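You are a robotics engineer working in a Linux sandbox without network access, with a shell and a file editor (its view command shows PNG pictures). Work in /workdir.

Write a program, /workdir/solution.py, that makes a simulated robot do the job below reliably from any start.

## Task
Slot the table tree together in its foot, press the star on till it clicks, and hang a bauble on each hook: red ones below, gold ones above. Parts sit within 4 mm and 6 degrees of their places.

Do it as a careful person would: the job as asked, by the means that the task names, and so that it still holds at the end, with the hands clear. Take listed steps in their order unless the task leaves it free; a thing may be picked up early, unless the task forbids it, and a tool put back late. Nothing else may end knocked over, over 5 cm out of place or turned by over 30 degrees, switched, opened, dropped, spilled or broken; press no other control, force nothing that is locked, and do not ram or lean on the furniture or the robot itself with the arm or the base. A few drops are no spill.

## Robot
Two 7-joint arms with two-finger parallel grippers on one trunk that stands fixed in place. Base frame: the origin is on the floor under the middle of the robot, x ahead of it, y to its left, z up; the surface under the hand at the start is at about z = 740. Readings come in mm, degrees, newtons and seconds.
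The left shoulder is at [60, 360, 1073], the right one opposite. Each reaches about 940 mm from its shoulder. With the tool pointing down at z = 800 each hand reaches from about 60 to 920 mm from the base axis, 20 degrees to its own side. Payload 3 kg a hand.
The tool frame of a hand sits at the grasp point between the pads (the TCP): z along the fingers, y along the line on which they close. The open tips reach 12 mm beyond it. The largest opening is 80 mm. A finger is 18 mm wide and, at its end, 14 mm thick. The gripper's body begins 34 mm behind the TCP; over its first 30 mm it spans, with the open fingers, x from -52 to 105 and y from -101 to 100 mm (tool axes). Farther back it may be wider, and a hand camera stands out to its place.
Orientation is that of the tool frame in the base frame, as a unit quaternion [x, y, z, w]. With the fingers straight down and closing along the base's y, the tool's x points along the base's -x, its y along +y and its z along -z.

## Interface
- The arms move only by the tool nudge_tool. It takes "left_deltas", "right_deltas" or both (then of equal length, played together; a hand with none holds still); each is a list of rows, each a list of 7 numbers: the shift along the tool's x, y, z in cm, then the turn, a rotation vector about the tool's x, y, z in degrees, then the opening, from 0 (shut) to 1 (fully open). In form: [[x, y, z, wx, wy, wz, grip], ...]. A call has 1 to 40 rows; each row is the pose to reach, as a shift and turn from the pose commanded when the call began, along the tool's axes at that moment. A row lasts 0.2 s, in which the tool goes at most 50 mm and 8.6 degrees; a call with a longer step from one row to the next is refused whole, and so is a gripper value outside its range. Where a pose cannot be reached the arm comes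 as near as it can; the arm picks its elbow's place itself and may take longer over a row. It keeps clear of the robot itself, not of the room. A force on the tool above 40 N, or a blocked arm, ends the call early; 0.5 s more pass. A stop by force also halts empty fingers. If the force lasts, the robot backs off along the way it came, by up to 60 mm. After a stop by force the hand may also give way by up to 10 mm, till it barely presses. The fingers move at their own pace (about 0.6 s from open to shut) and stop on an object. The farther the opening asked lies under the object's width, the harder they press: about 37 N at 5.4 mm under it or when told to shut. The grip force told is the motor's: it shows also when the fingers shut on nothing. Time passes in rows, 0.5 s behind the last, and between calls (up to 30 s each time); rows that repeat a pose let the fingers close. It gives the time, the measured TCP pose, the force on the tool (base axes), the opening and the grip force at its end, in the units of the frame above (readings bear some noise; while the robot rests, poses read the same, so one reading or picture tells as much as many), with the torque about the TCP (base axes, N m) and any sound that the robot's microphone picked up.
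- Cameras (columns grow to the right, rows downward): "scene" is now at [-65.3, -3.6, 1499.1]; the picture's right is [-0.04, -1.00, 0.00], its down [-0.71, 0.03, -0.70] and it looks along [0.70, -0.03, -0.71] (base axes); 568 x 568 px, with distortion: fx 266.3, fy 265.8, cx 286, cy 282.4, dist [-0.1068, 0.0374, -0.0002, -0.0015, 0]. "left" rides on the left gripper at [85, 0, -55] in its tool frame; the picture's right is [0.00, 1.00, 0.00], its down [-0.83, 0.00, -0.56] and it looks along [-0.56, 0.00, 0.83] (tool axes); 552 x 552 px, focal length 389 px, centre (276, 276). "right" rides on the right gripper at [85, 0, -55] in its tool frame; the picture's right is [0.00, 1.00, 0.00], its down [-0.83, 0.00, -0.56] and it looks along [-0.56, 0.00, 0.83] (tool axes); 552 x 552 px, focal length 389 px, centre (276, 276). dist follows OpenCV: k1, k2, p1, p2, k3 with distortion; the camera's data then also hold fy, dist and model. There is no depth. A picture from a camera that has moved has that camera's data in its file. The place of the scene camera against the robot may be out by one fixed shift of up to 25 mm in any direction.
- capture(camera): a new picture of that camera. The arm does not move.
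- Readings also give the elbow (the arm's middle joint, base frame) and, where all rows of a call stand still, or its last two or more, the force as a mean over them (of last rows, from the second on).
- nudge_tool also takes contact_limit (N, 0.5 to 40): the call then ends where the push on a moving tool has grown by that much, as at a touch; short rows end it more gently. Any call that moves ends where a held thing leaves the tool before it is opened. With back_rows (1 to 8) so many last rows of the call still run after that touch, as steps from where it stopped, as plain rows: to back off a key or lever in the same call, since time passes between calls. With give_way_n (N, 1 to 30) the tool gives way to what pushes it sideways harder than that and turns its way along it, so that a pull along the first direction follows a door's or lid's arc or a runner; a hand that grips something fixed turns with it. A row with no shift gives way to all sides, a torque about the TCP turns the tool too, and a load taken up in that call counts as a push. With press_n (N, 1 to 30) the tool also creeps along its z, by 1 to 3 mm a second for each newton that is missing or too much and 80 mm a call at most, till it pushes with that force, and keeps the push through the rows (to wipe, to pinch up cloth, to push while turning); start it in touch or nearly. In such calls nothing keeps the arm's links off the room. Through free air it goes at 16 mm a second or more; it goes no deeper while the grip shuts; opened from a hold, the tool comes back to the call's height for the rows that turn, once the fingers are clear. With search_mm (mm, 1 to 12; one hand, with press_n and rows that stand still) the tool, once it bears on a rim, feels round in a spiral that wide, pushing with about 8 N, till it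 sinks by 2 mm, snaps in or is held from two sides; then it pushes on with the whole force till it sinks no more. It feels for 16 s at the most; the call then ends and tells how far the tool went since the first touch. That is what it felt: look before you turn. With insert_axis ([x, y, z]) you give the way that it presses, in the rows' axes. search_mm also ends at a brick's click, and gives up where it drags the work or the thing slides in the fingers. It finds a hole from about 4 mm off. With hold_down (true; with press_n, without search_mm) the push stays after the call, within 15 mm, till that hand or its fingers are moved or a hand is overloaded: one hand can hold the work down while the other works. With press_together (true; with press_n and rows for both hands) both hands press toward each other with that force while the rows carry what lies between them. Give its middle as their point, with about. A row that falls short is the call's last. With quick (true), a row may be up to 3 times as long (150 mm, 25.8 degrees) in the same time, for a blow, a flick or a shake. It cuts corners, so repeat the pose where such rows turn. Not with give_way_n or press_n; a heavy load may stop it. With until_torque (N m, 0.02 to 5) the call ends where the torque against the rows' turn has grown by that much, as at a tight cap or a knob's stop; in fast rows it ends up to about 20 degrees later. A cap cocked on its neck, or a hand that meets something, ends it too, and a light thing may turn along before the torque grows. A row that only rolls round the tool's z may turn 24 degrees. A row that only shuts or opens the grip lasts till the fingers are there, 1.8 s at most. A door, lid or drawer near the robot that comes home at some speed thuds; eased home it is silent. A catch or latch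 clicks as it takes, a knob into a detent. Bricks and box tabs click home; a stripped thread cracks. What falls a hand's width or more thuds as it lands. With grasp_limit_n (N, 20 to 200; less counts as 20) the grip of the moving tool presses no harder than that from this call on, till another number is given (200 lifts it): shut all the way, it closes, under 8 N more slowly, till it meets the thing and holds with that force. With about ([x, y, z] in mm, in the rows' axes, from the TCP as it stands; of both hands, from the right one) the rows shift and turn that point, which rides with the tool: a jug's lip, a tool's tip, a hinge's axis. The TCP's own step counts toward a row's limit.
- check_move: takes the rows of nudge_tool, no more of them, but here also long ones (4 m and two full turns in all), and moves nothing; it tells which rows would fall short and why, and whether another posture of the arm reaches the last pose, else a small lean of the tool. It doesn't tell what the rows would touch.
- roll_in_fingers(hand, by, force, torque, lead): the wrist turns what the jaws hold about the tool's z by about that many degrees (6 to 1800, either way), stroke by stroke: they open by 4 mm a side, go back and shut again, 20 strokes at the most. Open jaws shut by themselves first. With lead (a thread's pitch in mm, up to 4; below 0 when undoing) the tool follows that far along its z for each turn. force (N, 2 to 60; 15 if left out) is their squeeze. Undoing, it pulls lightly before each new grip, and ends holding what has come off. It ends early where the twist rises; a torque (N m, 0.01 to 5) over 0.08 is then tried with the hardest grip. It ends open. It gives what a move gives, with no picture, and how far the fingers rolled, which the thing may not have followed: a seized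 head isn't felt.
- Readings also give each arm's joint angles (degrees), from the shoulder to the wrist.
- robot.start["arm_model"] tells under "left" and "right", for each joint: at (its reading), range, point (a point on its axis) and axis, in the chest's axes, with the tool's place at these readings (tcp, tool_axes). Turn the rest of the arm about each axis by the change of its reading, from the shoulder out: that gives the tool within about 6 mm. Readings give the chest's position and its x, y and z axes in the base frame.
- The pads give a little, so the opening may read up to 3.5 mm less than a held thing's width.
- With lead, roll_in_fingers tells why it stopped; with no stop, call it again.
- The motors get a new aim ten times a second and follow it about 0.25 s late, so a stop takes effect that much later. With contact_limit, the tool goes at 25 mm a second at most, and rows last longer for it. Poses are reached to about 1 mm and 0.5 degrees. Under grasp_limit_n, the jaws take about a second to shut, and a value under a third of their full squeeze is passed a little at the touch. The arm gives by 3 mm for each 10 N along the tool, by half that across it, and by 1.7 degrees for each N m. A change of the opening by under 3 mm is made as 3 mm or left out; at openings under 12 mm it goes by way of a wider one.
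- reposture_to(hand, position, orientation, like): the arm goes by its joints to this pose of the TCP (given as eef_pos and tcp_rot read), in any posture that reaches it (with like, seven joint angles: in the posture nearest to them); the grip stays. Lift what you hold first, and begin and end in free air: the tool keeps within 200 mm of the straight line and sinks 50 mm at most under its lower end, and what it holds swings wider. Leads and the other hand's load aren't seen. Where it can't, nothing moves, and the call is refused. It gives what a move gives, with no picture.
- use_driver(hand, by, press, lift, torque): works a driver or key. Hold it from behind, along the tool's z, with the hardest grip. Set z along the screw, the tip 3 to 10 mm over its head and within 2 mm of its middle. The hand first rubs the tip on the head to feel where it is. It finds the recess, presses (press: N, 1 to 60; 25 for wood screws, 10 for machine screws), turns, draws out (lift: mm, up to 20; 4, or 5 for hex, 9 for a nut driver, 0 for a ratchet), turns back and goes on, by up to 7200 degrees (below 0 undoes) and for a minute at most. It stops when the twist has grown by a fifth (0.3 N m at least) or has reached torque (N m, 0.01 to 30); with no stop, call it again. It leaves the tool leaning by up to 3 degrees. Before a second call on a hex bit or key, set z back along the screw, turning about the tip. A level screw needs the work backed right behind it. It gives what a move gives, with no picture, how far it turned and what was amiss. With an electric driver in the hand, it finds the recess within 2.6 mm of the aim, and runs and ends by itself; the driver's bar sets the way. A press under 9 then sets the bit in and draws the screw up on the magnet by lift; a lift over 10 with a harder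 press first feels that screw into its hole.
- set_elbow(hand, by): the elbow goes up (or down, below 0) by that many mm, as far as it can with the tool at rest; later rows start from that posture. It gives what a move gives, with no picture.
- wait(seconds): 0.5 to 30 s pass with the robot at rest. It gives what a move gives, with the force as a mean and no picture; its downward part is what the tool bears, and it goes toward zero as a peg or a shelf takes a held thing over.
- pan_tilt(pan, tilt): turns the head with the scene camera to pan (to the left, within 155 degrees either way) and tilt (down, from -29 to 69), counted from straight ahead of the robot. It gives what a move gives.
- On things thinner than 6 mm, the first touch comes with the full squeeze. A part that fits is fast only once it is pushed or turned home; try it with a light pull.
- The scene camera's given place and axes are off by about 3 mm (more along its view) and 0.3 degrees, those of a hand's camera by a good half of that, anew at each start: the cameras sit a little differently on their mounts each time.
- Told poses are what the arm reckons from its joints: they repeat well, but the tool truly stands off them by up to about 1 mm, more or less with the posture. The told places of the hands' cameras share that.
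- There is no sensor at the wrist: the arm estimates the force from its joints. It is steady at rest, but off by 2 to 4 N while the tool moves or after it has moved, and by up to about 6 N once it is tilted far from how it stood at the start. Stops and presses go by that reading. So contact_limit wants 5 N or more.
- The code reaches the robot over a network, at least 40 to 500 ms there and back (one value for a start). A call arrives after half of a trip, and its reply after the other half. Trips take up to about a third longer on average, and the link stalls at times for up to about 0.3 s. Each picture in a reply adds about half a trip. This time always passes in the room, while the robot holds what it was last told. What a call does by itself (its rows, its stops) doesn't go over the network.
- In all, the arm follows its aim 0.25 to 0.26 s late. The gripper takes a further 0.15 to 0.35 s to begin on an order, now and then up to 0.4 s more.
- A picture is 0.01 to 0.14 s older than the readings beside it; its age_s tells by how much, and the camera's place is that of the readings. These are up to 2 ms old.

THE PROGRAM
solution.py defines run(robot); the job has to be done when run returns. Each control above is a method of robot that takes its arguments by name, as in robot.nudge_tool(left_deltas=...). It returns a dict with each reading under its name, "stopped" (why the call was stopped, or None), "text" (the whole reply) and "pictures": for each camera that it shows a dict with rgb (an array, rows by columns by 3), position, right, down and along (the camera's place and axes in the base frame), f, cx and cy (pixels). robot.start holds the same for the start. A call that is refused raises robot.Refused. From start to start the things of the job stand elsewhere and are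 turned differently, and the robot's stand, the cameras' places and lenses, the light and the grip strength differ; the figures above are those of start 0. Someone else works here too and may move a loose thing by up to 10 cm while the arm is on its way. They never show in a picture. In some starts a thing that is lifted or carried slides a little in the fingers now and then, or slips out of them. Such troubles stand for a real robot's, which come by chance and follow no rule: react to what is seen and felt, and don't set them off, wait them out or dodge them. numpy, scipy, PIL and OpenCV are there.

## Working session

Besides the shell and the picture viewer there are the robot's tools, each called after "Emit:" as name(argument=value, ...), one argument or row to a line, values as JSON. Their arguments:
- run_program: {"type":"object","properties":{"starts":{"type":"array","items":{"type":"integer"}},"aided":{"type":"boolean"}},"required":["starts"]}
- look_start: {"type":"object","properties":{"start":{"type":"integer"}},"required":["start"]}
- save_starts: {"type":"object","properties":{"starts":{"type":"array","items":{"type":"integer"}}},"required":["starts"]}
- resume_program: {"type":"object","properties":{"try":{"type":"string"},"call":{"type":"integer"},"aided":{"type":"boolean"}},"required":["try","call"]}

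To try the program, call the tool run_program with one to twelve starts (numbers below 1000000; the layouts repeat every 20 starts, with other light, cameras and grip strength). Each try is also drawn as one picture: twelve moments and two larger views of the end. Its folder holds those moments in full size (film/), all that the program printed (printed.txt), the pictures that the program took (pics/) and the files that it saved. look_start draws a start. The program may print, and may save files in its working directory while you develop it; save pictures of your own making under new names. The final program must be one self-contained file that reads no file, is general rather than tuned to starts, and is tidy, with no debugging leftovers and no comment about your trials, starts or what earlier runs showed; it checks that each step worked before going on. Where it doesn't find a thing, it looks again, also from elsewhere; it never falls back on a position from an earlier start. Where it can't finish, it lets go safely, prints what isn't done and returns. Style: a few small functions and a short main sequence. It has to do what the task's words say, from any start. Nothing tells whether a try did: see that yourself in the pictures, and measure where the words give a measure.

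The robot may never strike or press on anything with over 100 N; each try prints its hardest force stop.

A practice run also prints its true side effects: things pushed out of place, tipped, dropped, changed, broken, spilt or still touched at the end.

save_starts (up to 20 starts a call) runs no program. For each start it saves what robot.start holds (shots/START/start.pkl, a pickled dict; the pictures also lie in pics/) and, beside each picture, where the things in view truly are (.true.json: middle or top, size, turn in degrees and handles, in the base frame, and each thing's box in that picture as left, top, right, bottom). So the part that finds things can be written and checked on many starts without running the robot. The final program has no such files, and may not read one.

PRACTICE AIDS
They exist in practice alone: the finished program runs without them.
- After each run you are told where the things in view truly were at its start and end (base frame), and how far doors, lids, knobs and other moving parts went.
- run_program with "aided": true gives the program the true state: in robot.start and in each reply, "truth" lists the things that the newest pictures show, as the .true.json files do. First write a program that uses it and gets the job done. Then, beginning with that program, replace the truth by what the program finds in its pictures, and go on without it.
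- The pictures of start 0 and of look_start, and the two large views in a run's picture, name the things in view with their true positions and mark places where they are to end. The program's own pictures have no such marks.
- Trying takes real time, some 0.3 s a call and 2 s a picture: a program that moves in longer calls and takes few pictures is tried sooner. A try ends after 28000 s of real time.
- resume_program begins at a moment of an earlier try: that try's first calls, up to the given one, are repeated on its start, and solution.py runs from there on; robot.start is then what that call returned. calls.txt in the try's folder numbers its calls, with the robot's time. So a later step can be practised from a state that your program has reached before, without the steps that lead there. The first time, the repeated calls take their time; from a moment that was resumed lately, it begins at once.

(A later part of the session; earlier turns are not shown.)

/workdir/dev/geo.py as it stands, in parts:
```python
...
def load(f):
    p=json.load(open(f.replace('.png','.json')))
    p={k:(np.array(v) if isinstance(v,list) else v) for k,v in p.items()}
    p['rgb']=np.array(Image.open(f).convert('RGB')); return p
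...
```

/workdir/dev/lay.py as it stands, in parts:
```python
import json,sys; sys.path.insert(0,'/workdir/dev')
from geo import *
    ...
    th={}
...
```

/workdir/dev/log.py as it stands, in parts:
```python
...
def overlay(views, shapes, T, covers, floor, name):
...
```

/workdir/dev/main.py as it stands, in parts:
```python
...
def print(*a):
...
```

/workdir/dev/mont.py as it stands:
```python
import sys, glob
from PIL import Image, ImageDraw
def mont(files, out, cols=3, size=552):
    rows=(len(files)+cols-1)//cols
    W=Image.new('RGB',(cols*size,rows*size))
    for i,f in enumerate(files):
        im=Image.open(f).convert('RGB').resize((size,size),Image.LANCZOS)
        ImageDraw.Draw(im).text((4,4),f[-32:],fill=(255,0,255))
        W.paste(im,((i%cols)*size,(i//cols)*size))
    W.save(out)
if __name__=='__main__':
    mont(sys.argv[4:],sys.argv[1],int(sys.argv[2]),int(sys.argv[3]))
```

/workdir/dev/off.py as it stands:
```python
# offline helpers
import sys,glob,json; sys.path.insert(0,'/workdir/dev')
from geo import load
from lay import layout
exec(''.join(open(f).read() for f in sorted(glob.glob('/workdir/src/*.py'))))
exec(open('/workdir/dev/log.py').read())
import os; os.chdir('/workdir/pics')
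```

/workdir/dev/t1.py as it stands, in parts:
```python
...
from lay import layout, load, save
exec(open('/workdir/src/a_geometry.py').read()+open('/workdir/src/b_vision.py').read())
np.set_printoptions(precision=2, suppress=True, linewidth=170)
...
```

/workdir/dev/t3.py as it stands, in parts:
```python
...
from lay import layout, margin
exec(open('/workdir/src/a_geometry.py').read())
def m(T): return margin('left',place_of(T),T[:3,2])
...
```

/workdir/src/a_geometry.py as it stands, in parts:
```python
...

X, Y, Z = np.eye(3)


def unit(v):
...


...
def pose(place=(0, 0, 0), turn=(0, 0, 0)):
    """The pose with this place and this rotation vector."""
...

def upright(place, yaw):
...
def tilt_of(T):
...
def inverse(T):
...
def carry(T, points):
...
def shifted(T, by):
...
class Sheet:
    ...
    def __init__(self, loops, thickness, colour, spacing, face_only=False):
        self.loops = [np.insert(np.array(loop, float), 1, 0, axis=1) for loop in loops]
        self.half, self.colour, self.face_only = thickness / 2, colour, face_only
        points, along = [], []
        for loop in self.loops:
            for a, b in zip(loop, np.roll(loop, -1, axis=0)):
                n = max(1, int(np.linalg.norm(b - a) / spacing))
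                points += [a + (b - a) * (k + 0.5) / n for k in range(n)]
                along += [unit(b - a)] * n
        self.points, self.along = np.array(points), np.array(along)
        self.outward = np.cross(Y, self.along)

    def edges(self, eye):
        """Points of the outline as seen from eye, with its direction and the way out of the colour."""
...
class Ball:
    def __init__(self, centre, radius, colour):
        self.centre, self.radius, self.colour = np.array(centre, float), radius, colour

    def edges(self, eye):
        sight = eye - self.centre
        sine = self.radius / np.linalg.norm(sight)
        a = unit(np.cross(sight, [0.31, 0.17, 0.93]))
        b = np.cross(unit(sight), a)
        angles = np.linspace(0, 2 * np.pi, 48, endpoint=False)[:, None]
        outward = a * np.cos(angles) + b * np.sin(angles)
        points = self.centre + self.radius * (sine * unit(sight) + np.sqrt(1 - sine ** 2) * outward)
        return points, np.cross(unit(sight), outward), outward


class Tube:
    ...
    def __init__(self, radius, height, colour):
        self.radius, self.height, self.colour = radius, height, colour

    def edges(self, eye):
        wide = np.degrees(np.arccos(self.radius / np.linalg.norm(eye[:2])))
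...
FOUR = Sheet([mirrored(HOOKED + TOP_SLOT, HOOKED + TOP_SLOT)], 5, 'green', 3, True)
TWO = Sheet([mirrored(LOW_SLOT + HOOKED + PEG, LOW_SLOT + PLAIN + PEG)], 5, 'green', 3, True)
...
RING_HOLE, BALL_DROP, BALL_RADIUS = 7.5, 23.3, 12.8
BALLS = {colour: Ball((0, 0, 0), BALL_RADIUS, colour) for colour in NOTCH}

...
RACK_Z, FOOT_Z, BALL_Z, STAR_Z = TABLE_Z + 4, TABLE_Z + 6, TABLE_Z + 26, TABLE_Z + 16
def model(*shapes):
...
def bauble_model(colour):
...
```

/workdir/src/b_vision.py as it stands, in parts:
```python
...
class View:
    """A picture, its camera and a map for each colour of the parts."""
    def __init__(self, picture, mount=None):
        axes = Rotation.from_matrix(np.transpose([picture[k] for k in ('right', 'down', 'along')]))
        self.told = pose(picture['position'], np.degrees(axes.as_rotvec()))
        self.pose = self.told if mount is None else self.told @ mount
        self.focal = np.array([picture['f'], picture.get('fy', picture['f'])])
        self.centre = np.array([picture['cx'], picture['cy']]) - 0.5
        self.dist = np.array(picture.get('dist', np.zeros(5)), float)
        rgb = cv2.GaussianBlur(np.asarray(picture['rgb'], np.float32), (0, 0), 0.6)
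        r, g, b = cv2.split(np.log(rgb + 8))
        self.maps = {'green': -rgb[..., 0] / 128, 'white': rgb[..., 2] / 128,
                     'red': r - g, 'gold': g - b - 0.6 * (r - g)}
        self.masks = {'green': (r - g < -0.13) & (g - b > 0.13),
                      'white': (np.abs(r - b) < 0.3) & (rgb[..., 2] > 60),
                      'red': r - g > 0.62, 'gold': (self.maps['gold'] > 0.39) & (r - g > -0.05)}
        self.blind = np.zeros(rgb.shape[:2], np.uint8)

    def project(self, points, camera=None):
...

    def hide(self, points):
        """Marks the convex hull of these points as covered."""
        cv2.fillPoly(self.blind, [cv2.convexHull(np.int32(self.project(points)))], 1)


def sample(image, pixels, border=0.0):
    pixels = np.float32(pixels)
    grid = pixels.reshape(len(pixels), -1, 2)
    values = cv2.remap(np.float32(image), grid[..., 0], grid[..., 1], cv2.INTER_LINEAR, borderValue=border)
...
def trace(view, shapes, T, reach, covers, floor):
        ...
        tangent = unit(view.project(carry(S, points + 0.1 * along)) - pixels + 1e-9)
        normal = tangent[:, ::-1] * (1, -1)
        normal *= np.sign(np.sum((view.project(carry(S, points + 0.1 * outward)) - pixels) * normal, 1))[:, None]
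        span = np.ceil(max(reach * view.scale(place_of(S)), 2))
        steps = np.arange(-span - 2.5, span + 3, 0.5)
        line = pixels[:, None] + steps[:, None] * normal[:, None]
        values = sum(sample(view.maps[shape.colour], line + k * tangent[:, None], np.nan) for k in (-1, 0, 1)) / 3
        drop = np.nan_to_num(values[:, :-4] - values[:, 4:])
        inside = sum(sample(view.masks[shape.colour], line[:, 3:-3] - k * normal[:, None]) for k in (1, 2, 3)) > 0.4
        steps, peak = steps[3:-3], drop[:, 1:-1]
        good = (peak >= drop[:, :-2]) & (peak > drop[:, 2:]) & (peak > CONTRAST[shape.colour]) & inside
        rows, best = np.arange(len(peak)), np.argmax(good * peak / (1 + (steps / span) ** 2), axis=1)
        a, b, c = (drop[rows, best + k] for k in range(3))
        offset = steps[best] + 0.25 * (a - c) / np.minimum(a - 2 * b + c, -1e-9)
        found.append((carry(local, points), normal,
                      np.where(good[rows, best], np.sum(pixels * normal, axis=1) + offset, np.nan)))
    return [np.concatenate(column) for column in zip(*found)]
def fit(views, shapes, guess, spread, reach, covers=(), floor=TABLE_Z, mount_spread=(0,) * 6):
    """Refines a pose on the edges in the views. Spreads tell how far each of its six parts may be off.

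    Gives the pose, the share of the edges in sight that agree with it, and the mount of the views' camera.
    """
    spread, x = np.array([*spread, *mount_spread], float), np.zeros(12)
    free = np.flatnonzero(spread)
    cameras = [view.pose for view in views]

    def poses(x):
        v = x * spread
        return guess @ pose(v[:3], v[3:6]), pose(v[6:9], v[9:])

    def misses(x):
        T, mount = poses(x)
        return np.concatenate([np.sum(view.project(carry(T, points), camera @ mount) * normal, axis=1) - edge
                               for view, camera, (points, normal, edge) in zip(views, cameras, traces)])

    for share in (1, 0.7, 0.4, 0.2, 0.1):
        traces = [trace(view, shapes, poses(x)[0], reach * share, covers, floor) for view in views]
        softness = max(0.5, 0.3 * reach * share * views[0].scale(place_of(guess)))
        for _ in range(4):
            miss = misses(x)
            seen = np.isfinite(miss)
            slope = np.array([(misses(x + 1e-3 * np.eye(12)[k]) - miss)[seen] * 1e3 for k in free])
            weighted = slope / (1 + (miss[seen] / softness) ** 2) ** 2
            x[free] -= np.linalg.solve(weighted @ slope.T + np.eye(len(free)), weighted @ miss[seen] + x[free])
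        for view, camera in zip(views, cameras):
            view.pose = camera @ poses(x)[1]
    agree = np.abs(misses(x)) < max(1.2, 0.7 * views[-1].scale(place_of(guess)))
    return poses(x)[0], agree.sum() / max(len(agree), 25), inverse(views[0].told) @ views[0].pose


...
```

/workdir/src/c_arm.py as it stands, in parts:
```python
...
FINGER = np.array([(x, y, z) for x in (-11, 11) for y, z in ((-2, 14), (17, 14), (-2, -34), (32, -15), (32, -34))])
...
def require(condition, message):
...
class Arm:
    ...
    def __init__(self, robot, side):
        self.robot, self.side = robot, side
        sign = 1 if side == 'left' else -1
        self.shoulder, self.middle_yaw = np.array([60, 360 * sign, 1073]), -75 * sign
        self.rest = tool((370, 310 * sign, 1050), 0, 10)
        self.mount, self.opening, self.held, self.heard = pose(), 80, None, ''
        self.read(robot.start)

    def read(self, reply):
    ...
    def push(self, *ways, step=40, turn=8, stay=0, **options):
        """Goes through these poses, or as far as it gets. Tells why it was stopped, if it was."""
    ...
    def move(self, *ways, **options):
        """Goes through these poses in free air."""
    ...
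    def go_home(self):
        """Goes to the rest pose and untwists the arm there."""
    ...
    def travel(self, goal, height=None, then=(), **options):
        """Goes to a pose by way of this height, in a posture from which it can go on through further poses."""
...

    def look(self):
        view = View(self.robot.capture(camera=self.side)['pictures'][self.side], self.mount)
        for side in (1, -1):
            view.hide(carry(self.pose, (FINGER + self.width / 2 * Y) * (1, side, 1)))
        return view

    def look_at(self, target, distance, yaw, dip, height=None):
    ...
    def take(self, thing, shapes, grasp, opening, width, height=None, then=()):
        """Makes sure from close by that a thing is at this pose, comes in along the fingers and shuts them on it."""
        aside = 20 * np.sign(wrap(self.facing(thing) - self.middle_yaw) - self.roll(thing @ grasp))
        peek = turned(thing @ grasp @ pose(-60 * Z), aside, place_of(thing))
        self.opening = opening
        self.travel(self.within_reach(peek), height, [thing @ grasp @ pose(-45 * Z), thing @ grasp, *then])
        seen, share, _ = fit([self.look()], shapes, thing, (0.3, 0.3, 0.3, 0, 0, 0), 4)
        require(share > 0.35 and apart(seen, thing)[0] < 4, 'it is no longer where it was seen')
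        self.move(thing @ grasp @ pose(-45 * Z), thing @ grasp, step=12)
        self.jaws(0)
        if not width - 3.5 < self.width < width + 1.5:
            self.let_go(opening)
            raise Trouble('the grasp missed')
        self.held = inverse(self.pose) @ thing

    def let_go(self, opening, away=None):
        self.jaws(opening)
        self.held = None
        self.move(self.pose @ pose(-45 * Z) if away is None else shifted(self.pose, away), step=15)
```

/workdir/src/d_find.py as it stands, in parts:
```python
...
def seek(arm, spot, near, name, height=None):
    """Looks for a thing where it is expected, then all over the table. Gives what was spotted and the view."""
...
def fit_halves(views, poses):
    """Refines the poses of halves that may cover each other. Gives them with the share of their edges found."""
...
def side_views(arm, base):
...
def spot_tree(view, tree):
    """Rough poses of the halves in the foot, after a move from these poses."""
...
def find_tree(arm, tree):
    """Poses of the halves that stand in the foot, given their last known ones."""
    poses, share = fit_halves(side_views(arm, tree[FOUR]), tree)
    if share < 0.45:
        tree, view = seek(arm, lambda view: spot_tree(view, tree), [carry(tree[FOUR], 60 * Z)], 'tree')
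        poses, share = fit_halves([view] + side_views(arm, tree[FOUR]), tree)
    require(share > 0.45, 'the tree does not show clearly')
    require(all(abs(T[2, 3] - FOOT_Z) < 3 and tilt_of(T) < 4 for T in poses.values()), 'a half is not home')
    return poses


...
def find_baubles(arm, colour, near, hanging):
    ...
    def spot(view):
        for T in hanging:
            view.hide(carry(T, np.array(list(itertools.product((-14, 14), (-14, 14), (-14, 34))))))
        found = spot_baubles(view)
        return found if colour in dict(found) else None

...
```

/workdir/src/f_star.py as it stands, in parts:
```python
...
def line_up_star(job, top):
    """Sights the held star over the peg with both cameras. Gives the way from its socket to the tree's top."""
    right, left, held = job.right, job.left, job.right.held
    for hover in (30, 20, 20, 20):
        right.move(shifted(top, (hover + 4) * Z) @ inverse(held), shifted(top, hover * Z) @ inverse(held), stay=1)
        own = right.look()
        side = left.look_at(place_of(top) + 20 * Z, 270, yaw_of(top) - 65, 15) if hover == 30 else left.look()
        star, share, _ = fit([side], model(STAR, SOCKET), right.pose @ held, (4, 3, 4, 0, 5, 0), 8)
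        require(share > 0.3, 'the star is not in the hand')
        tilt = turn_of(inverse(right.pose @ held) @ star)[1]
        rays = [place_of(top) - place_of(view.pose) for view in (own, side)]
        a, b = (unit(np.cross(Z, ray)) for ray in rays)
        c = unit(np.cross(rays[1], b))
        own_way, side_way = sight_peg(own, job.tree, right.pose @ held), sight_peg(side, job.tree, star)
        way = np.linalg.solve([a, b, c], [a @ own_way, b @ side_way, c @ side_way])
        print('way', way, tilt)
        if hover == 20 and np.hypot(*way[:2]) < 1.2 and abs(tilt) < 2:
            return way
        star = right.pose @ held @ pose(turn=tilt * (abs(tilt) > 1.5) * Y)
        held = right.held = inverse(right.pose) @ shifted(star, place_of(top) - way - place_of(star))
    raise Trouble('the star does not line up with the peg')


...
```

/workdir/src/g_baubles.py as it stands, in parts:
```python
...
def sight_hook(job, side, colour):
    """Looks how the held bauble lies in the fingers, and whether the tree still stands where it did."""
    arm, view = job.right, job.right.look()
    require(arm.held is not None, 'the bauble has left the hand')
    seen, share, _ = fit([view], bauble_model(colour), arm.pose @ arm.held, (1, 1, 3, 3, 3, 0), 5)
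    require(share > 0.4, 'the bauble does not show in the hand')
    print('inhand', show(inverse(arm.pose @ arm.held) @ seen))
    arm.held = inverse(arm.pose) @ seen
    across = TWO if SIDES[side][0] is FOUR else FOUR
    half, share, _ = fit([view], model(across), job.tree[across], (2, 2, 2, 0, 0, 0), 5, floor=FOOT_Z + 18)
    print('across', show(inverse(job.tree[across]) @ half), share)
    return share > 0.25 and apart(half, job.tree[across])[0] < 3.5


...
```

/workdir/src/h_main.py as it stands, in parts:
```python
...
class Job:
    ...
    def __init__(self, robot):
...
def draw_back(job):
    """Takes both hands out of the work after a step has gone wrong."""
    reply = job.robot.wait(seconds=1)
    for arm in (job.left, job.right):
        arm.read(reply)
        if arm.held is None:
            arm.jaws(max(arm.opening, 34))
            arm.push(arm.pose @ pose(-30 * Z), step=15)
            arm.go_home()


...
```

View /workdir/pics/a.png

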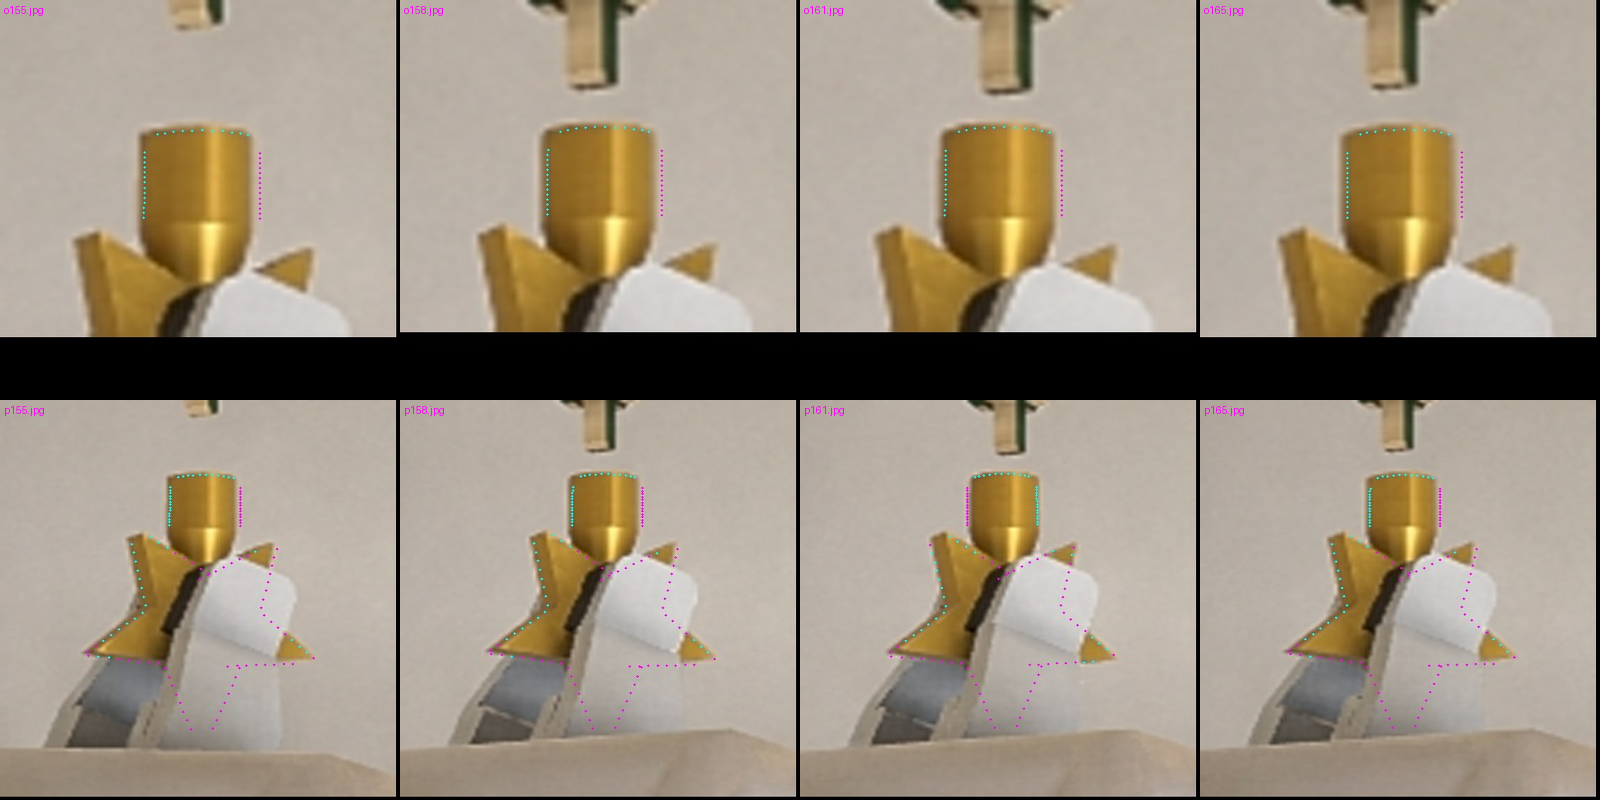

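```bash
cd /workdir && python - <<'E'
import re
p='src/b_vision.py'; s=open(p).read()
s=s.replace("""    Gives the pose, the share of the edges in sight that agree with it, and the mount of the views' camera.
    \"\"\"
    spread, x = np.array([*spread, *mount_spread], float), np.zeros(12)
""","""    Gives the pose, the share of the edges in sight that agree with it, and the mount of the views' camera.
    Blur moves all edges in or out alike, which the last of the unknowns takes up.
    \"\"\"
    spread, x = np.array([*spread, *mount_spread, 0.5], float), np.zeros(13)
""")
s=s.replace("pose(v[6:9], v[9:])","pose(v[6:9], v[9:12])")
s=s.replace("""        return np.concatenate([np.sum(view.project(carry(T, points), camera @ mount) * normal, axis=1) - edge
                               for view, camera, (points, normal, edge) in zip(views, cameras, traces)])
""","""        return np.concatenate([np.sum(view.project(carry(T, points), camera @ mount) * normal, axis=1) - edge
                               for view, camera, (points, normal, edge) in zip(views, cameras, traces)]) + x[12] * spread[12]
""")
s=s.replace("np.eye(12)[k]","np.eye(13)[k]")
open(p,'w').write(s)
E
python dev/t6.py
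cat > dev/t7.py <<'E'
exec(open('/workdir/dev/off.py').read())
import pickle
d='/workdir/runs/026_start22/pics/'
st=pickle.load(open(d+'../state105.pkl','rb'))
tree={FOUR:st['tree'][True],TWO:st['tree'][False]}
for a,b in ((130,133),(174,177),(187,190)):
    vs=[View(load(d+f'{n}_right.png'),st['mounts'][1]) for n in (a,b)]
    poses,sh=fit_halves(vs,tree)
    for h in poses: overlay(vs,model(h),poses[h],[(o,T) for o,T in poses.items() if o is not h],FOOT_Z+18,f'o{a}{int(h is FOUR)}')
E
python dev/t7.py; cd pics; python ../dev/mont.py a.png 2 700 o1300.jpg o1301.jpg o1740.jpg o1741.jpg
```

```text
[706.8  -1.3 972.9] yaw -11.0 tilt [ 0.1 -0.4] [ 643.4  247.8 1033.7] [ 0.2 -0.9 -0.3]
    [706.4  -3.  973.4] yaw -11.0 tilt [ 0.1 -0.4] 1.0
    [706.3  -2.6 973.6] yaw -11.0 tilt [ 0.1 -0.2] 0.5882352941176471
[707.8  -1.9 964. ] yaw -11.0 tilt [ 0.1 -0.4] [ 643.2  247.9 1033.7] [ 0.2 -0.9 -0.3]
    [707.4  -3.5 964.5] yaw -11.0 tilt [ 0.1 -0.4] 1.0
    [707.2  -3.2 964.6] yaw -11.0 tilt [ 0.1 -0. ] 0.5882352941176471
[705.6  -1.1 963.6] yaw -11.5 tilt [ 0.1 -0.4] [ 643.1  248.  1033.7] [ 0.2 -0.9 -0.3]
    [705.2  -2.7 964.1] yaw -11.5 tilt [ 0.1 -0.4] 1.0
    [705.1  -2.4 964.2] yaw -11.5 tilt [0.1 0. ] 0.5798319327731093
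[707.9  -2.  964.5] yaw -10.9 tilt [-0.   0.1] [ 643.2  247.9 1033.7] [ 0.2 -0.9 -0.3]
    [707.3  -3.7 964.8] yaw -10.9 tilt [-0.   0.1] 1.0
    [707.1  -3.8 964.9] yaw -10.9 tilt [-0.   0.6] 0.5966386554621849
  fit_halves 0.51 four [706.7  -2.1 744.7] yaw -140.9 tilt [ 0.1 -0.1] two [707.2  -1.7 744.6] yaw 129.1 tilt [-0.1  0.1]
  fit_halves 0.38 four [706.5  -1.7 745.1] yaw -140.8 tilt [ 0. -0.] two [706.9  -1.5 745. ] yaw 129.0 tilt [-0.1  0.1]
  fit_halves 0.13 four [706.6  -1.3 744.3] yaw -140.8 tilt [ 0.  -0.1] two [707.7  -0.6 744.4] yaw 129.9 tilt [-0.2  0. ]
```

View /workdir/pics/a.png

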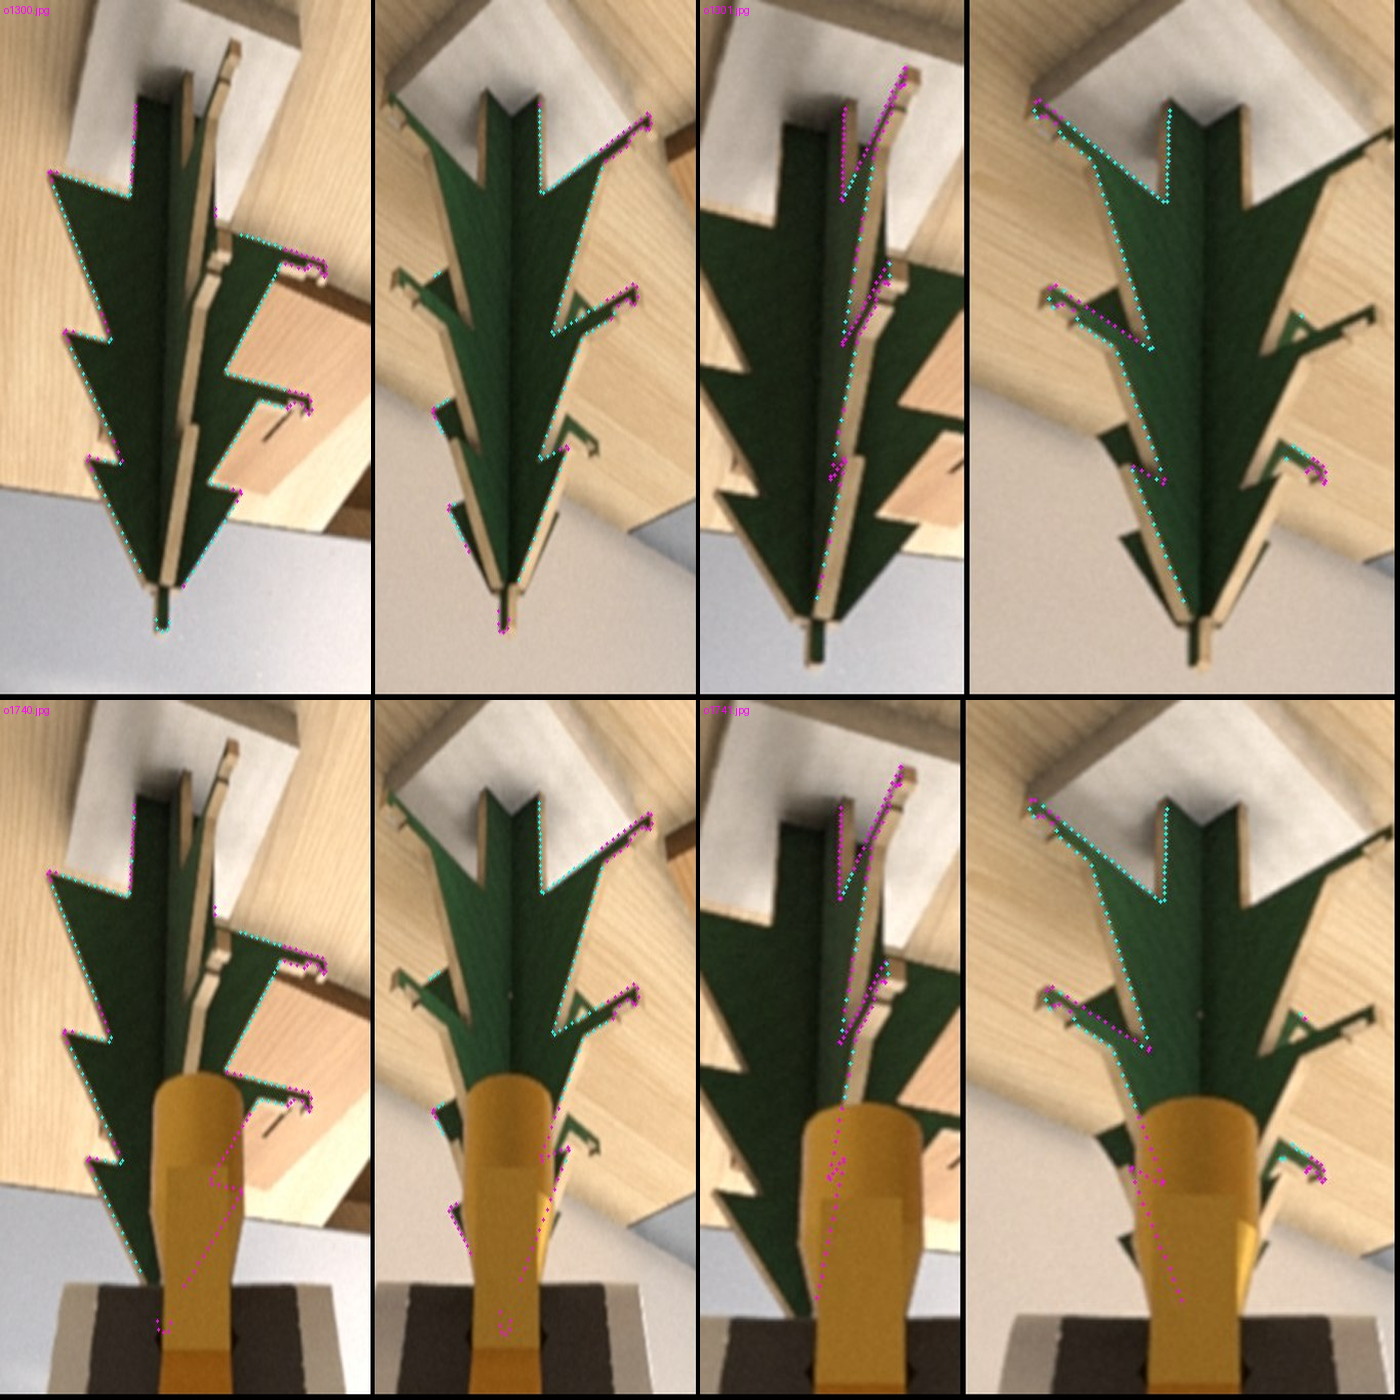

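```bash
cd /workdir && cat > dev/t7.py <<'E'
exec(open('/workdir/dev/off.py').read())
import pickle
d='/workdir/runs/026_start22/pics/'
st=pickle.load(open(d+'../state105.pkl','rb'))
tree={FOUR:st['tree'][True],TWO:st['tree'][False]}
def relax(v,a,b2):
    rgb = cv2.GaussianBlur(np.asarray(v.rgb, np.float32), (0, 0), 0.6)
    r, g, b = cv2.split(np.log(rgb + 8)); v.masks['green']=(r-g<a)&(g-b>b2)
for a,b2 in ((-0.13,0.13),(-0.05,0.13),(0,0.13),(0.05,0.13),(0.1,0.1)):
    print(a,b2)
    vs=[View(load(d+f'{n}_right.png'),st['mounts'][1]) for n in (130,133)]
    for v in vs: relax(v,a,b2)
    fit_halves(vs,tree)
    for sh in (15*X,15*Y,30*X,30*Y): fit_halves(vs,{h:shifted(T,sh) for h,T in tree.items()})
    vs=[View(load(d+f'{n}_left.png'),st['mounts'][0]) for n in (86,89,93)]
    for v in vs: relax(v,a,b2)
    for yaw in (31.2,-148.8): fit_halves(vs,{TWO:upright((775.2,259.4,744),yaw)})
# stray green in the first pictures
for a in (-0.13,-0.05,0):
    n=[]
    for s in range(20):
        v=View(load(f'/workdir/shots/{s}/pics/000_right.png')); relax(v,a,0.13); n.append(int(v.masks['green'].sum()))
    print(a,n)
E
python dev/t7.py | cut -c1-150
```

```text
-0.13 0.13
  fit_halves 0.51 four [706.7  -2.1 744.7] yaw -140.9 tilt [ 0.1 -0.1] two [707.2  -1.7 744.6] yaw 129.1 tilt [-0.1  0.1]
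  fit_halves 0.43 four [713.4  -1.9 740.3] yaw -141.1 tilt [-0.2  0.1] two [707.1  -1.7 744.6] yaw 129.1 tilt [-0.1  0.1]
  fit_halves 0.08 four [702.9  14.4 749.2] yaw -140.4 tilt [-3.6 -0.5] two [707.1  -1.7 744.6] yaw 129.2 tilt [-0.1  0.1]
  fit_halves 0.05 four [722.1  -2.5 737. ] yaw -142.5 tilt [0.2 0.8] two [736.9  -2.2 747.5] yaw 127.7 tilt [1.4 0. ]
  fit_halves 0.07 four [712.8  26.5 746.3] yaw -142.1 tilt [ 1.3 -0.5] two [711.9  23.1 750.5] yaw 130.1 tilt [-0.4  0.2]Traceback (most recent call last):
  File "/workdir/dev/t7.py", line 15, in <module>
    vs=[View(load(d+f'{n}_left.png'),st['mounts'][0]) for n in (86,89,93)]
             ~~~~^^^^^^^^^^^^^^^^^^^
  File "/workdir/dev/geo.py", line 6, in load
    p=json.load(open(f.replace('.png','.json')))
                ~~~~^^^^^^^^^^^^^^^^^^^^^^^^^^^
FileNotFoundError: [Errno 2] No such file or directory: '/workdir/runs/026_start22/pics/86_left.json'
```

```bash
cd /workdir && sed -i "s/{n}_left.png'),st\['mounts'\]\[0\]) for n in (86/{n:03d}_left.png'),st['mounts'][0]) for n in (86/" dev/t7.py && python dev/t7.py | cut -c1-130
```

```text
-0.13 0.13
  fit_halves 0.51 four [706.7  -2.1 744.7] yaw -140.9 tilt [ 0.1 -0.1] two [707.2  -1.7 744.6] yaw 129.1 tilt [-0.1  0.1]
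  fit_halves 0.43 four [713.4  -1.9 740.3] yaw -141.1 tilt [-0.2  0.1] two [707.1  -1.7 744.6] yaw 129.1 tilt [-0.1  0.1]
  fit_halves 0.08 four [702.9  14.4 749.2] yaw -140.4 tilt [-3.6 -0.5] two [707.1  -1.7 744.6] yaw 129.2 tilt [-0.1  0.1]
  fit_halves 0.05 four [722.1  -2.5 737. ] yaw -142.5 tilt [0.2 0.8] two [736.9  -2.2 747.5] yaw 127.7 tilt [1.4 0. ]
  fit_halves 0.07 four [712.8  26.5 746.3] yaw -142.1 tilt [ 1.3 -0.5] two [711.9  23.1 750.5] yaw 130.1 tilt [-0.4  0.2]
  fit_halves 0.64 two [775.1 259.7 743.8] yaw 31.5 tilt [-0.  0.]
  fit_halves 0.69 two [775.1 259.7 743.8] yaw -148.5 tilt [ 0. -0.]
-0.05 0.13
  fit_halves 0.63 four [706.7  -2.1 744.7] yaw -140.9 tilt [ 0.1 -0.1] two [707.2  -1.8 744.6] yaw 129.1 tilt [-0.1  0.1]
  fit_halves 0.44 four [713.   -2.  739.9] yaw -141.3 tilt [-0.5 -0.2] two [707.2  -1.8 744.6] yaw 129.1 tilt [-0.1  0.1]
  fit_halves 0.07 four [704.2  16.3 745.3] yaw -139.9 tilt [-2.7  0.1] two [707.2  -1.7 744.5] yaw 129.1 tilt [-0.1  0.1]
  fit_halves 0.07 four [724.8  -3.6 738.3] yaw -143.9 tilt [0.8 0.9] two [731.9  -2.2 743.8] yaw 131.0 tilt [2.5 0.7]
  fit_halves 0.06 four [705.7  28.8 746.4] yaw -141.5 tilt [-1. -0.] two [713.6  27.3 748.1] yaw 130.9 tilt [0.7 0.2]
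  fit_halves 0.66 two [775.1 259.6 743.8] yaw 31.5 tilt [-0.  0.]
  fit_halves 0.72 two [775.1 259.6 743.8] yaw -148.6 tilt [ 0. -0.]
0 0.13
  fit_halves 0.67 four [706.7  -2.1 744.7] yaw -140.9 tilt [ 0.1 -0.2] two [707.2  -1.8 744.6] yaw 129.1 tilt [-0.1  0.1]
  fit_halves 0.46 four [710.7  -2.2 741.1] yaw -141.3 tilt [-0.5 -0.4] two [707.2  -1.8 744.6] yaw 129.1 tilt [-0.1  0.1]
  fit_halves 0.09 four [705.1  15.5 742.7] yaw -140.4 tilt [-1.8  0. ] two [707.2  -1.7 744.6] yaw 129.1 tilt [-0.1  0.1]
  fit_halves 0.08 four [725.2  -3.5 738.5] yaw -143.9 tilt [0.9 1. ] two [732.4  -2.2 743.8] yaw 131.0 tilt [2.5 0.7]
  fit_halves 0.06 four [705.8  28.7 746.1] yaw -141.4 tilt [-0.8  0. ] two [713.6  27.2 748.2] yaw 130.9 tilt [0.8 0.2]
  fit_halves 0.67 two [775.1 259.6 743.8] yaw 31.5 tilt [-0.  0.]
  fit_halves 0.74 two [775.1 259.6 743.8] yaw -148.6 tilt [ 0. -0.]
0.05 0.13
  fit_halves 0.74 four [706.8  -2.  744.7] yaw -140.9 tilt [ 0.  -0.1] two [707.2  -1.8 744.6] yaw 129.1 tilt [-0.1  0.1]
  fit_halves 0.47 four [709.4  -2.1 742.4] yaw -141.0 tilt [-0.2 -0.2] two [707.2  -1.8 744.6] yaw 129.1 tilt [-0.1  0.1]
  fit_halves 0.10 four [704.9  15.6 742.7] yaw -140.5 tilt [-1.9 -0.1] two [707.2  -1.7 744.6] yaw 129.1 tilt [-0.1  0.1]
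  fit_halves 0.07 four [724.6  -3.3 738. ] yaw -143.7 tilt [0.8 1.1] two [732.6  -2.2 743.8] yaw 131.1 tilt [2.4 0.8]
  fit_halves 0.01 four [705.5  27.8 746.6] yaw -140.9 tilt [-0.5 -0. ] two [706.1  26.4 744.3] yaw 129.1 tilt [-2.2 -0.1]
  fit_halves 0.68 two [775.1 259.6 743.7] yaw 31.5 tilt [-0.  0.]
  fit_halves 0.77 two [775.1 259.6 743.8] yaw -148.6 tilt [ 0. -0.]
0.1 0.1
  fit_halves 0.80 four [706.9  -2.  744.7] yaw -141.0 tilt [ 0.1 -0.1] two [707.2  -1.8 744.6] yaw 129.1 tilt [-0.1  0.1]
  fit_halves 0.80 four [707.   -2.  744.7] yaw -141.0 tilt [ 0.1 -0.1] two [707.2  -1.8 744.6] yaw 129.1 tilt [-0.1  0.1]
  fit_halves 0.10 four [707.2  22.  744. ] yaw -140.8 tilt [-3.9 -0. ] two [707.2  -1.7 744.5] yaw 129.1 tilt [-0.1  0.1]
  fit_halves 0.07 four [723.2  -2.7 737.5] yaw -142.9 tilt [0.5 1. ] two [735.4  -2.4 745.8] yaw 128.0 tilt [1.7 0.4]
  fit_halves 0.08 four [706.   28.4 745.9] yaw -141.8 tilt [-0.8  0.1] two [711.7  23.7 750.4] yaw 130.4 tilt [-0.2  0.2]
  fit_halves 0.69 two [775.1 259.6 743.7] yaw 31.5 tilt [-0.  0.]
  fit_halves 0.79 two [775.2 259.6 743.7] yaw -148.6 tilt [ 0. -0.]
-0.13 [0, 0, 0, 0, 59, 0, 311, 332, 0, 0, 0, 928, 363, 34, 0, 0, 658, 0, 1102, 99]
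-0.05 [1, 10, 46, 0, 76, 0, 419, 442, 0, 0, 23, 982, 418, 112, 0, 0, 809, 0, 1197, 133]
0 [80, 40236, 111, 15, 94, 0, 454, 550, 0, 0, 72, 1057, 452, 129, 0, 0, 897, 0, 1240, 153]
```

```bash
cd /workdir && python - <<'E'
def sub(p,a,b):
    s=open(p).read(); assert s.count(a)==1,(p,a,s.count(a)); open(p,'w').write(s.replace(a,b))
p='src/b_vision.py'
sub(p,"""        self.blind = np.zeros""","""        self.tinged = dict(self.masks, green=(r - g < 0.1) & (g - b > 0.1))
        self.blind = np.zeros""")
sub(p,"sample(view.masks[shape.colour], line[:, 3:-3]","sample(view.tinged[shape.colour], line[:, 3:-3]")
sub(p,"""    def hide(self, points):
        \"\"\"Marks the convex hull of these points as covered.\"\"\"
        cv2.fillPoly(self.blind, [cv2.convexHull(np.int32(self.project(points)))], 1)
""","""    def hide(self, points):
        \"\"\"Marks the convex hull of these points as covered.\"\"\"
        cv2.fillPoly(self.blind, [cv2.convexHull(np.int32(self.project(points)))], 1)

    def hide_thing(self, shapes, T):
        for shape, local in shapes:
            self.hide(carry(T @ local, shape.bulk[:, None] + 2 * CORNERS).reshape(-1, 3))
""")
p='src/a_geometry.py'
sub(p,"X, Y, Z = np.eye(3)\n","X, Y, Z = np.eye(3)\nCORNERS = np.array(list(itertools.product((-1, 1), repeat=3)))\n")
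sub(p,"""        self.outward = np.cross(Y, self.along)
""","""        self.outward = np.cross(Y, self.along)
        self.bulk = np.vstack([self.loops[0] + side * self.half * Y for side in (1, -1)])
""")
sub(p,"""        self.centre, self.radius, self.colour = np.array(centre, float), radius, colour
""","""        self.radius, self.colour, self.bulk = radius, colour, 0.85 * radius * CORNERS
""")
sub(p,"def __init__(self, centre, radius, colour):","def __init__(self, radius, colour):")
sub(p,"""        sight = eye - self.centre
        sine = self.radius / np.linalg.norm(sight)
        a = unit(np.cross(sight, [0.31, 0.17, 0.93]))
        b = np.cross(unit(sight), a)
""","""        sight, sine = unit(eye), self.radius / np.linalg.norm(eye)
        a = unit(np.cross(sight, [0.31, 0.17, 0.93]))
        b = np.cross(sight, a)
""")
sub(p,"""        points = self.centre + self.radius * (sine * unit(sight) + np.sqrt(1 - sine ** 2) * outward)
        return points, np.cross(unit(sight), outward), outward
""","""        return self.radius * (sine * sight + np.sqrt(1 - sine ** 2) * outward), np.cross(sight, outward), outward
""")
sub(p,"Ball((0, 0, 0), BALL_RADIUS, colour)","Ball(BALL_RADIUS, colour)")
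sub(p,"""        self.radius, self.height, self.colour = radius, height, colour
""","""        self.radius, self.height, self.colour = radius, height, colour
        self.bulk = CORNERS * (radius, radius, height) + height * Z
""")
p='src/c_arm.py'
sub(p,"""    def look(self):
        view = View(self.robot.capture(camera=self.side)['pictures'][self.side], self.mount)
        for side in (1, -1):
            view.hide(carry(self.pose, (FINGER + self.width / 2 * Y) * (1, side, 1)))
        return view
""","""    def look(self, at_load=False):
        \"\"\"A view of the hand camera with the fingers hidden, and the held thing too unless that is looked at.\"\"\"
        view = View(self.robot.capture(camera=self.side)['pictures'][self.side], self.mount)
        for side in (1, -1):
            view.hide(carry(self.pose, (FINGER + self.width / 2 * Y) * (1, side, 1)))
        if self.held is not None and not at_load:
            view.hide_thing(self.load, self.pose @ self.held)
        return view
""")
sub(p,"""        self.held = inverse(self.pose) @ thing
""","""        self.held, self.load, self.source = inverse(self.pose) @ thing, shapes, self.pose
""")
sub(p,"""        self.mount, self.opening, self.held, self.heard = pose(), 80, None, ''
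""","""        self.mount, self.opening, self.heard = pose(), 80, ''
        self.held = self.load = self.source = None
""")
sub(p,"""        self.move(self.pose @ pose(-45 * Z) if away is None else shifted(self.pose, away), step=15)
""","""        self.move(self.pose @ pose(-45 * Z) if away is None else shifted(self.pose, away), step=15)

    def put_back(self):
        \"\"\"Sets the held thing down where it was taken.\"\"\"
        self.travel(shifted(self.source, 30 * Z))
        self.push(self.source, step=3, contact_limit=8)
        self.let_go(34)
""")
p='src/d_find.py'
sub(p,"""    poses, share = fit_halves(side_views(arm, tree[FOUR]), tree)
    if share < 0.45:
        tree, view = seek(arm, lambda view: spot_tree(view, tree), [carry(tree[FOUR], 60 * Z)], 'tree')
        poses, share = fit_halves([view] + side_views(arm, tree[FOUR]), tree)
    require(share > 0.45, 'the tree does not show clearly')
    require(all(abs(T[2, 3] - FOOT_Z) < 3 and tilt_of(T) < 4 for T in poses.values()), 'a half is not home')
    return poses
""","""    def home(poses):
        return all(abs(T[2, 3] - FOOT_Z) < 3.5 and tilt_of(T) < 4 for T in poses.values())

    poses, share = fit_halves(side_views(arm, tree[FOUR]), tree)
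    if share < 0.55 or not home(poses):
        tree, view = seek(arm, lambda view: spot_tree(view, tree), [carry(tree[FOUR], 60 * Z)], 'tree')
        poses, share = fit_halves([view] + side_views(arm, tree[FOUR]), tree)
    require(share > 0.4, 'the tree does not show clearly')
    require(home(poses), 'a half is not home')
    return poses
""")
sub(p,"""            view.hide(carry(T, np.array(list(itertools.product((-14, 14), (-14, 14), (-14, 34))))))
""","""            view.hide_thing(bauble_model(colour), T)
""")
p='src/f_star.py'
sub(p,"own = right.look()","own = right.look(at_load=True)")
p='src/g_baubles.py'
sub(p,"arm, view = job.right, job.right.look()","arm, view = job.right, job.right.look(at_load=True)")
p='src/h_main.py'
sub(p,"""    for arm in (job.left, job.right):
        arm.go_home()


def run""","""    for arm in (job.left, job.right):
        if arm.held is not None:
            arm.put_back()
        arm.go_home()


def run""")
E
python build.py dev/log.py dev/main.py
```

```text
(no output)
```

Emit:
run_program(
  starts=[22],
)

```text
start 22: the program ran to its end; ended at 146 s after 106 calls; force stops 0; side effects: none; picture: runs/027_start22/film.png
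truly, at the start (base frame, mm): tree foot middle [706.0, 0.0, 750.0], turned -141.0 degrees; four-hook tree half middle [789.0, 175.0, 844.0], turned -149.0 degrees; two-hook tree half middle [766.0, 254.0, 850.0], turned -149.0 degrees; hanging bauble middle [485.0, -49.0, 776.0], turned -129.0 degrees; hanging bauble middle [493.0, -134.0, 776.0], turned -129.0 degrees; hanging bauble middle [447.0, -96.0, 776.0], turned -129.0 degrees; hanging bauble middle [531.0, -88.0, 776.0], turned -129.0 degrees; hanging bauble middle [408.0, -142.0, 776.0], turned -129.0 degrees; hanging bauble middle [455.0, -180.0, 776.0], turned -129.0 degrees; tree star middle [539.0, -172.0, 785.0], turned 141.0 degrees; bauble board middle [493.0, -134.0, 751.0], turned -129.0 degrees; tree board middle [782.0, 217.0, 748.0], turned -149.0 degrees
truly, at the end (base frame, mm): tree foot middle [706.0, 0.0, 750.0], turned -141.0 degrees; four-hook tree half middle [838.0, 74.0, 752.0], turned -144.0 degrees; two-hook tree half middle [766.0, 254.0, 850.0], turned -149.0 degrees; hanging bauble middle [485.0, -49.0, 776.0], turned -129.0 degrees; hanging bauble middle [493.0, -134.0, 776.0], turned -129.0 degrees; hanging bauble middle [447.0, -96.0, 776.0], turned -129.0 degrees; hanging bauble middle [531.0, -88.0, 776.0], turned -129.0 degrees; hanging bauble middle [408.0, -142.0, 776.0], turned -129.0 degrees; hanging bauble middle [455.0, -180.0, 776.0], turned -129.0 degrees; tree star middle [539.0, -172.0, 785.0], turned 141.0 degrees; bauble board middle [493.0, -134.0, 751.0], turned -129.0 degrees
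stand_four: stopped in row 4 (left hand): the held thing left the tool; the commanded pose is now the measured one
stand_four: the tree halves do not show clearly
stand_four: the tree halves do not show clearly
stand_four: the tree halves do not show clearly
Not done: stand the four-hook half in the foot, slot the two-hook half in, press the star on, hang a red bauble on the far side, h
```

```bash
cd /workdir; cat runs/027*/log.txt | head -20 | cut -c1-260; sed -n 28,60p runs/027*/calls.txt
```

```text
== survey () call 0 t 0.0
  fit1 sharpen_foot white n=1 share=1.00 [706.8  -2.6 746. ] yaw 39.1 tilt [0. 0.]
  fit2 calibrate white n=4 share=1.00 [706.4  -1.4 745.5] yaw 39.1 tilt [0. 0.] mount [ 0.7 -1.1 -3.2] [-0.16, 0.12, -0.03]
  fit3 sharpen_foot white n=1 share=1.00 [706.    0.9 746. ] yaw 39.3 tilt [0. 0.]
  fit4 calibrate white n=4 share=1.00 [706.4  -0.6 746.1] yaw 39.2 tilt [0. 0.] mount [-0.6 -0.2  1.4] [-0.17, -0.06, 0.03]
== stand_four () call 31 t 41.6
  fit_halves 0.61 four [775.2 259.7 744.1] yaw 31.2 tilt [-0.1  0. ] two [789.1 175.  744.1] yaw 31.2 tilt [-0.  0.]
  fit_halves 0.76 four [789.1 175.  744.1] yaw -148.8 tilt [ 0.  -0.1] two [775.3 259.7 744.1] yaw -148.8 tilt [ 0.2 -0. ]
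  fit_halves 0.76 four [789.1 175.  744.1] yaw -148.8 tilt [ 0.  -0.1] two [775.3 259.7 744.1] yaw -148.8 tilt [ 0.2 -0. ]
  fit_halves 0.61 four [775.2 259.7 744.1] yaw 31.2 tilt [-0.1  0. ] two [789.1 175.  744.1] yaw 31.2 tilt [-0.  0.]
  fit_halves 0.76 four [789.1 175.  744.1] yaw -148.8 tilt [ 0.  -0.1] two [775.3 259.7 744.1] yaw -148.8 tilt [ 0.2 -0. ]
  fit_halves 0.61 four [775.2 259.7 744.1] yaw 31.2 tilt [-0.1  0. ] two [789.1 175.  744.1] yaw 31.2 tilt [-0.  0.]
  fit5 take green n=1 share=0.69 [789.  175.  743.9] yaw -148.8 tilt [ 0.  -0.1]
  #48 t=66.4 l 6  p=[750.9, 152.2, 1020.0] F=[-0.3, 0.0, 1.2] w=0.0 q=[36, 26, -18, 98, -24, 41, 69] stopped in row 4 (left hand): the held thing left the tool; the commanded pose is now the measured one
stand_four: stopped in row 4 (left hand): the held thing left the tool; the commanded pose is now the measured one
  fit_halves 0.01 four [780.2 343.9 743.6] yaw 16.6 tilt [2.  0.1] two [775.1 259.9 743.9] yaw 31.2 tilt [-0.  0.]
  fit_halves 0.01 four [775.1 259.9 744. ] yaw -148.9 tilt [ 0. -0.] two [777.6 349.9 744.5] yaw -163.5 tilt [ 0.3 -0.1]
stand_four: the tree halves do not show clearly
  fit_halves 0.02 four [772.3 345.7 745.3] yaw 21.2 tilt [1.5 0.1] two [775.1 259.8 744. ] yaw 31.3 tilt [-0.1  0. ]
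  fit_halves 0.02 four [775.1 259.8 744. ] yaw -148.8 tilt [ 0.1 -0. ] two [771.7 346.3 745.1] yaw -160.5 tilt [-2.1  0.1]
28 38.0 s capture
29 38.4 s check_move
30 41.6 s nudge_tool
31 41.9 s capture
32 42.4 s check_move
33 45.1 s nudge_tool
34 45.4 s capture
35 46.1 s check_move
36 48.7 s nudge_tool
37 48.9 s capture
38 49.4 s check_move
39 52.5 s nudge_tool
40 52.8 s capture
41 55.0 s check_move
42 55.3 s check_move
43 58.5 s nudge_tool
44 58.8 s capture
45 61.1 s nudge_tool
46 63.3 s nudge_tool
47 65.0 s nudge_tool
48 66.4 s nudge_tool
49 68.2 s wait
50 70.4 s nudge_tool
51 71.6 s nudge_tool
52 71.8 s check_move
53 75.2 s nudge_tool
54 76.8 s nudge_tool
55 78.0 s nudge_tool
56 78.2 s check_move
57 79.7 s nudge_tool
58 79.9 s check_move
59 83.5 s nudge_tool
60 83.8 s capture
```

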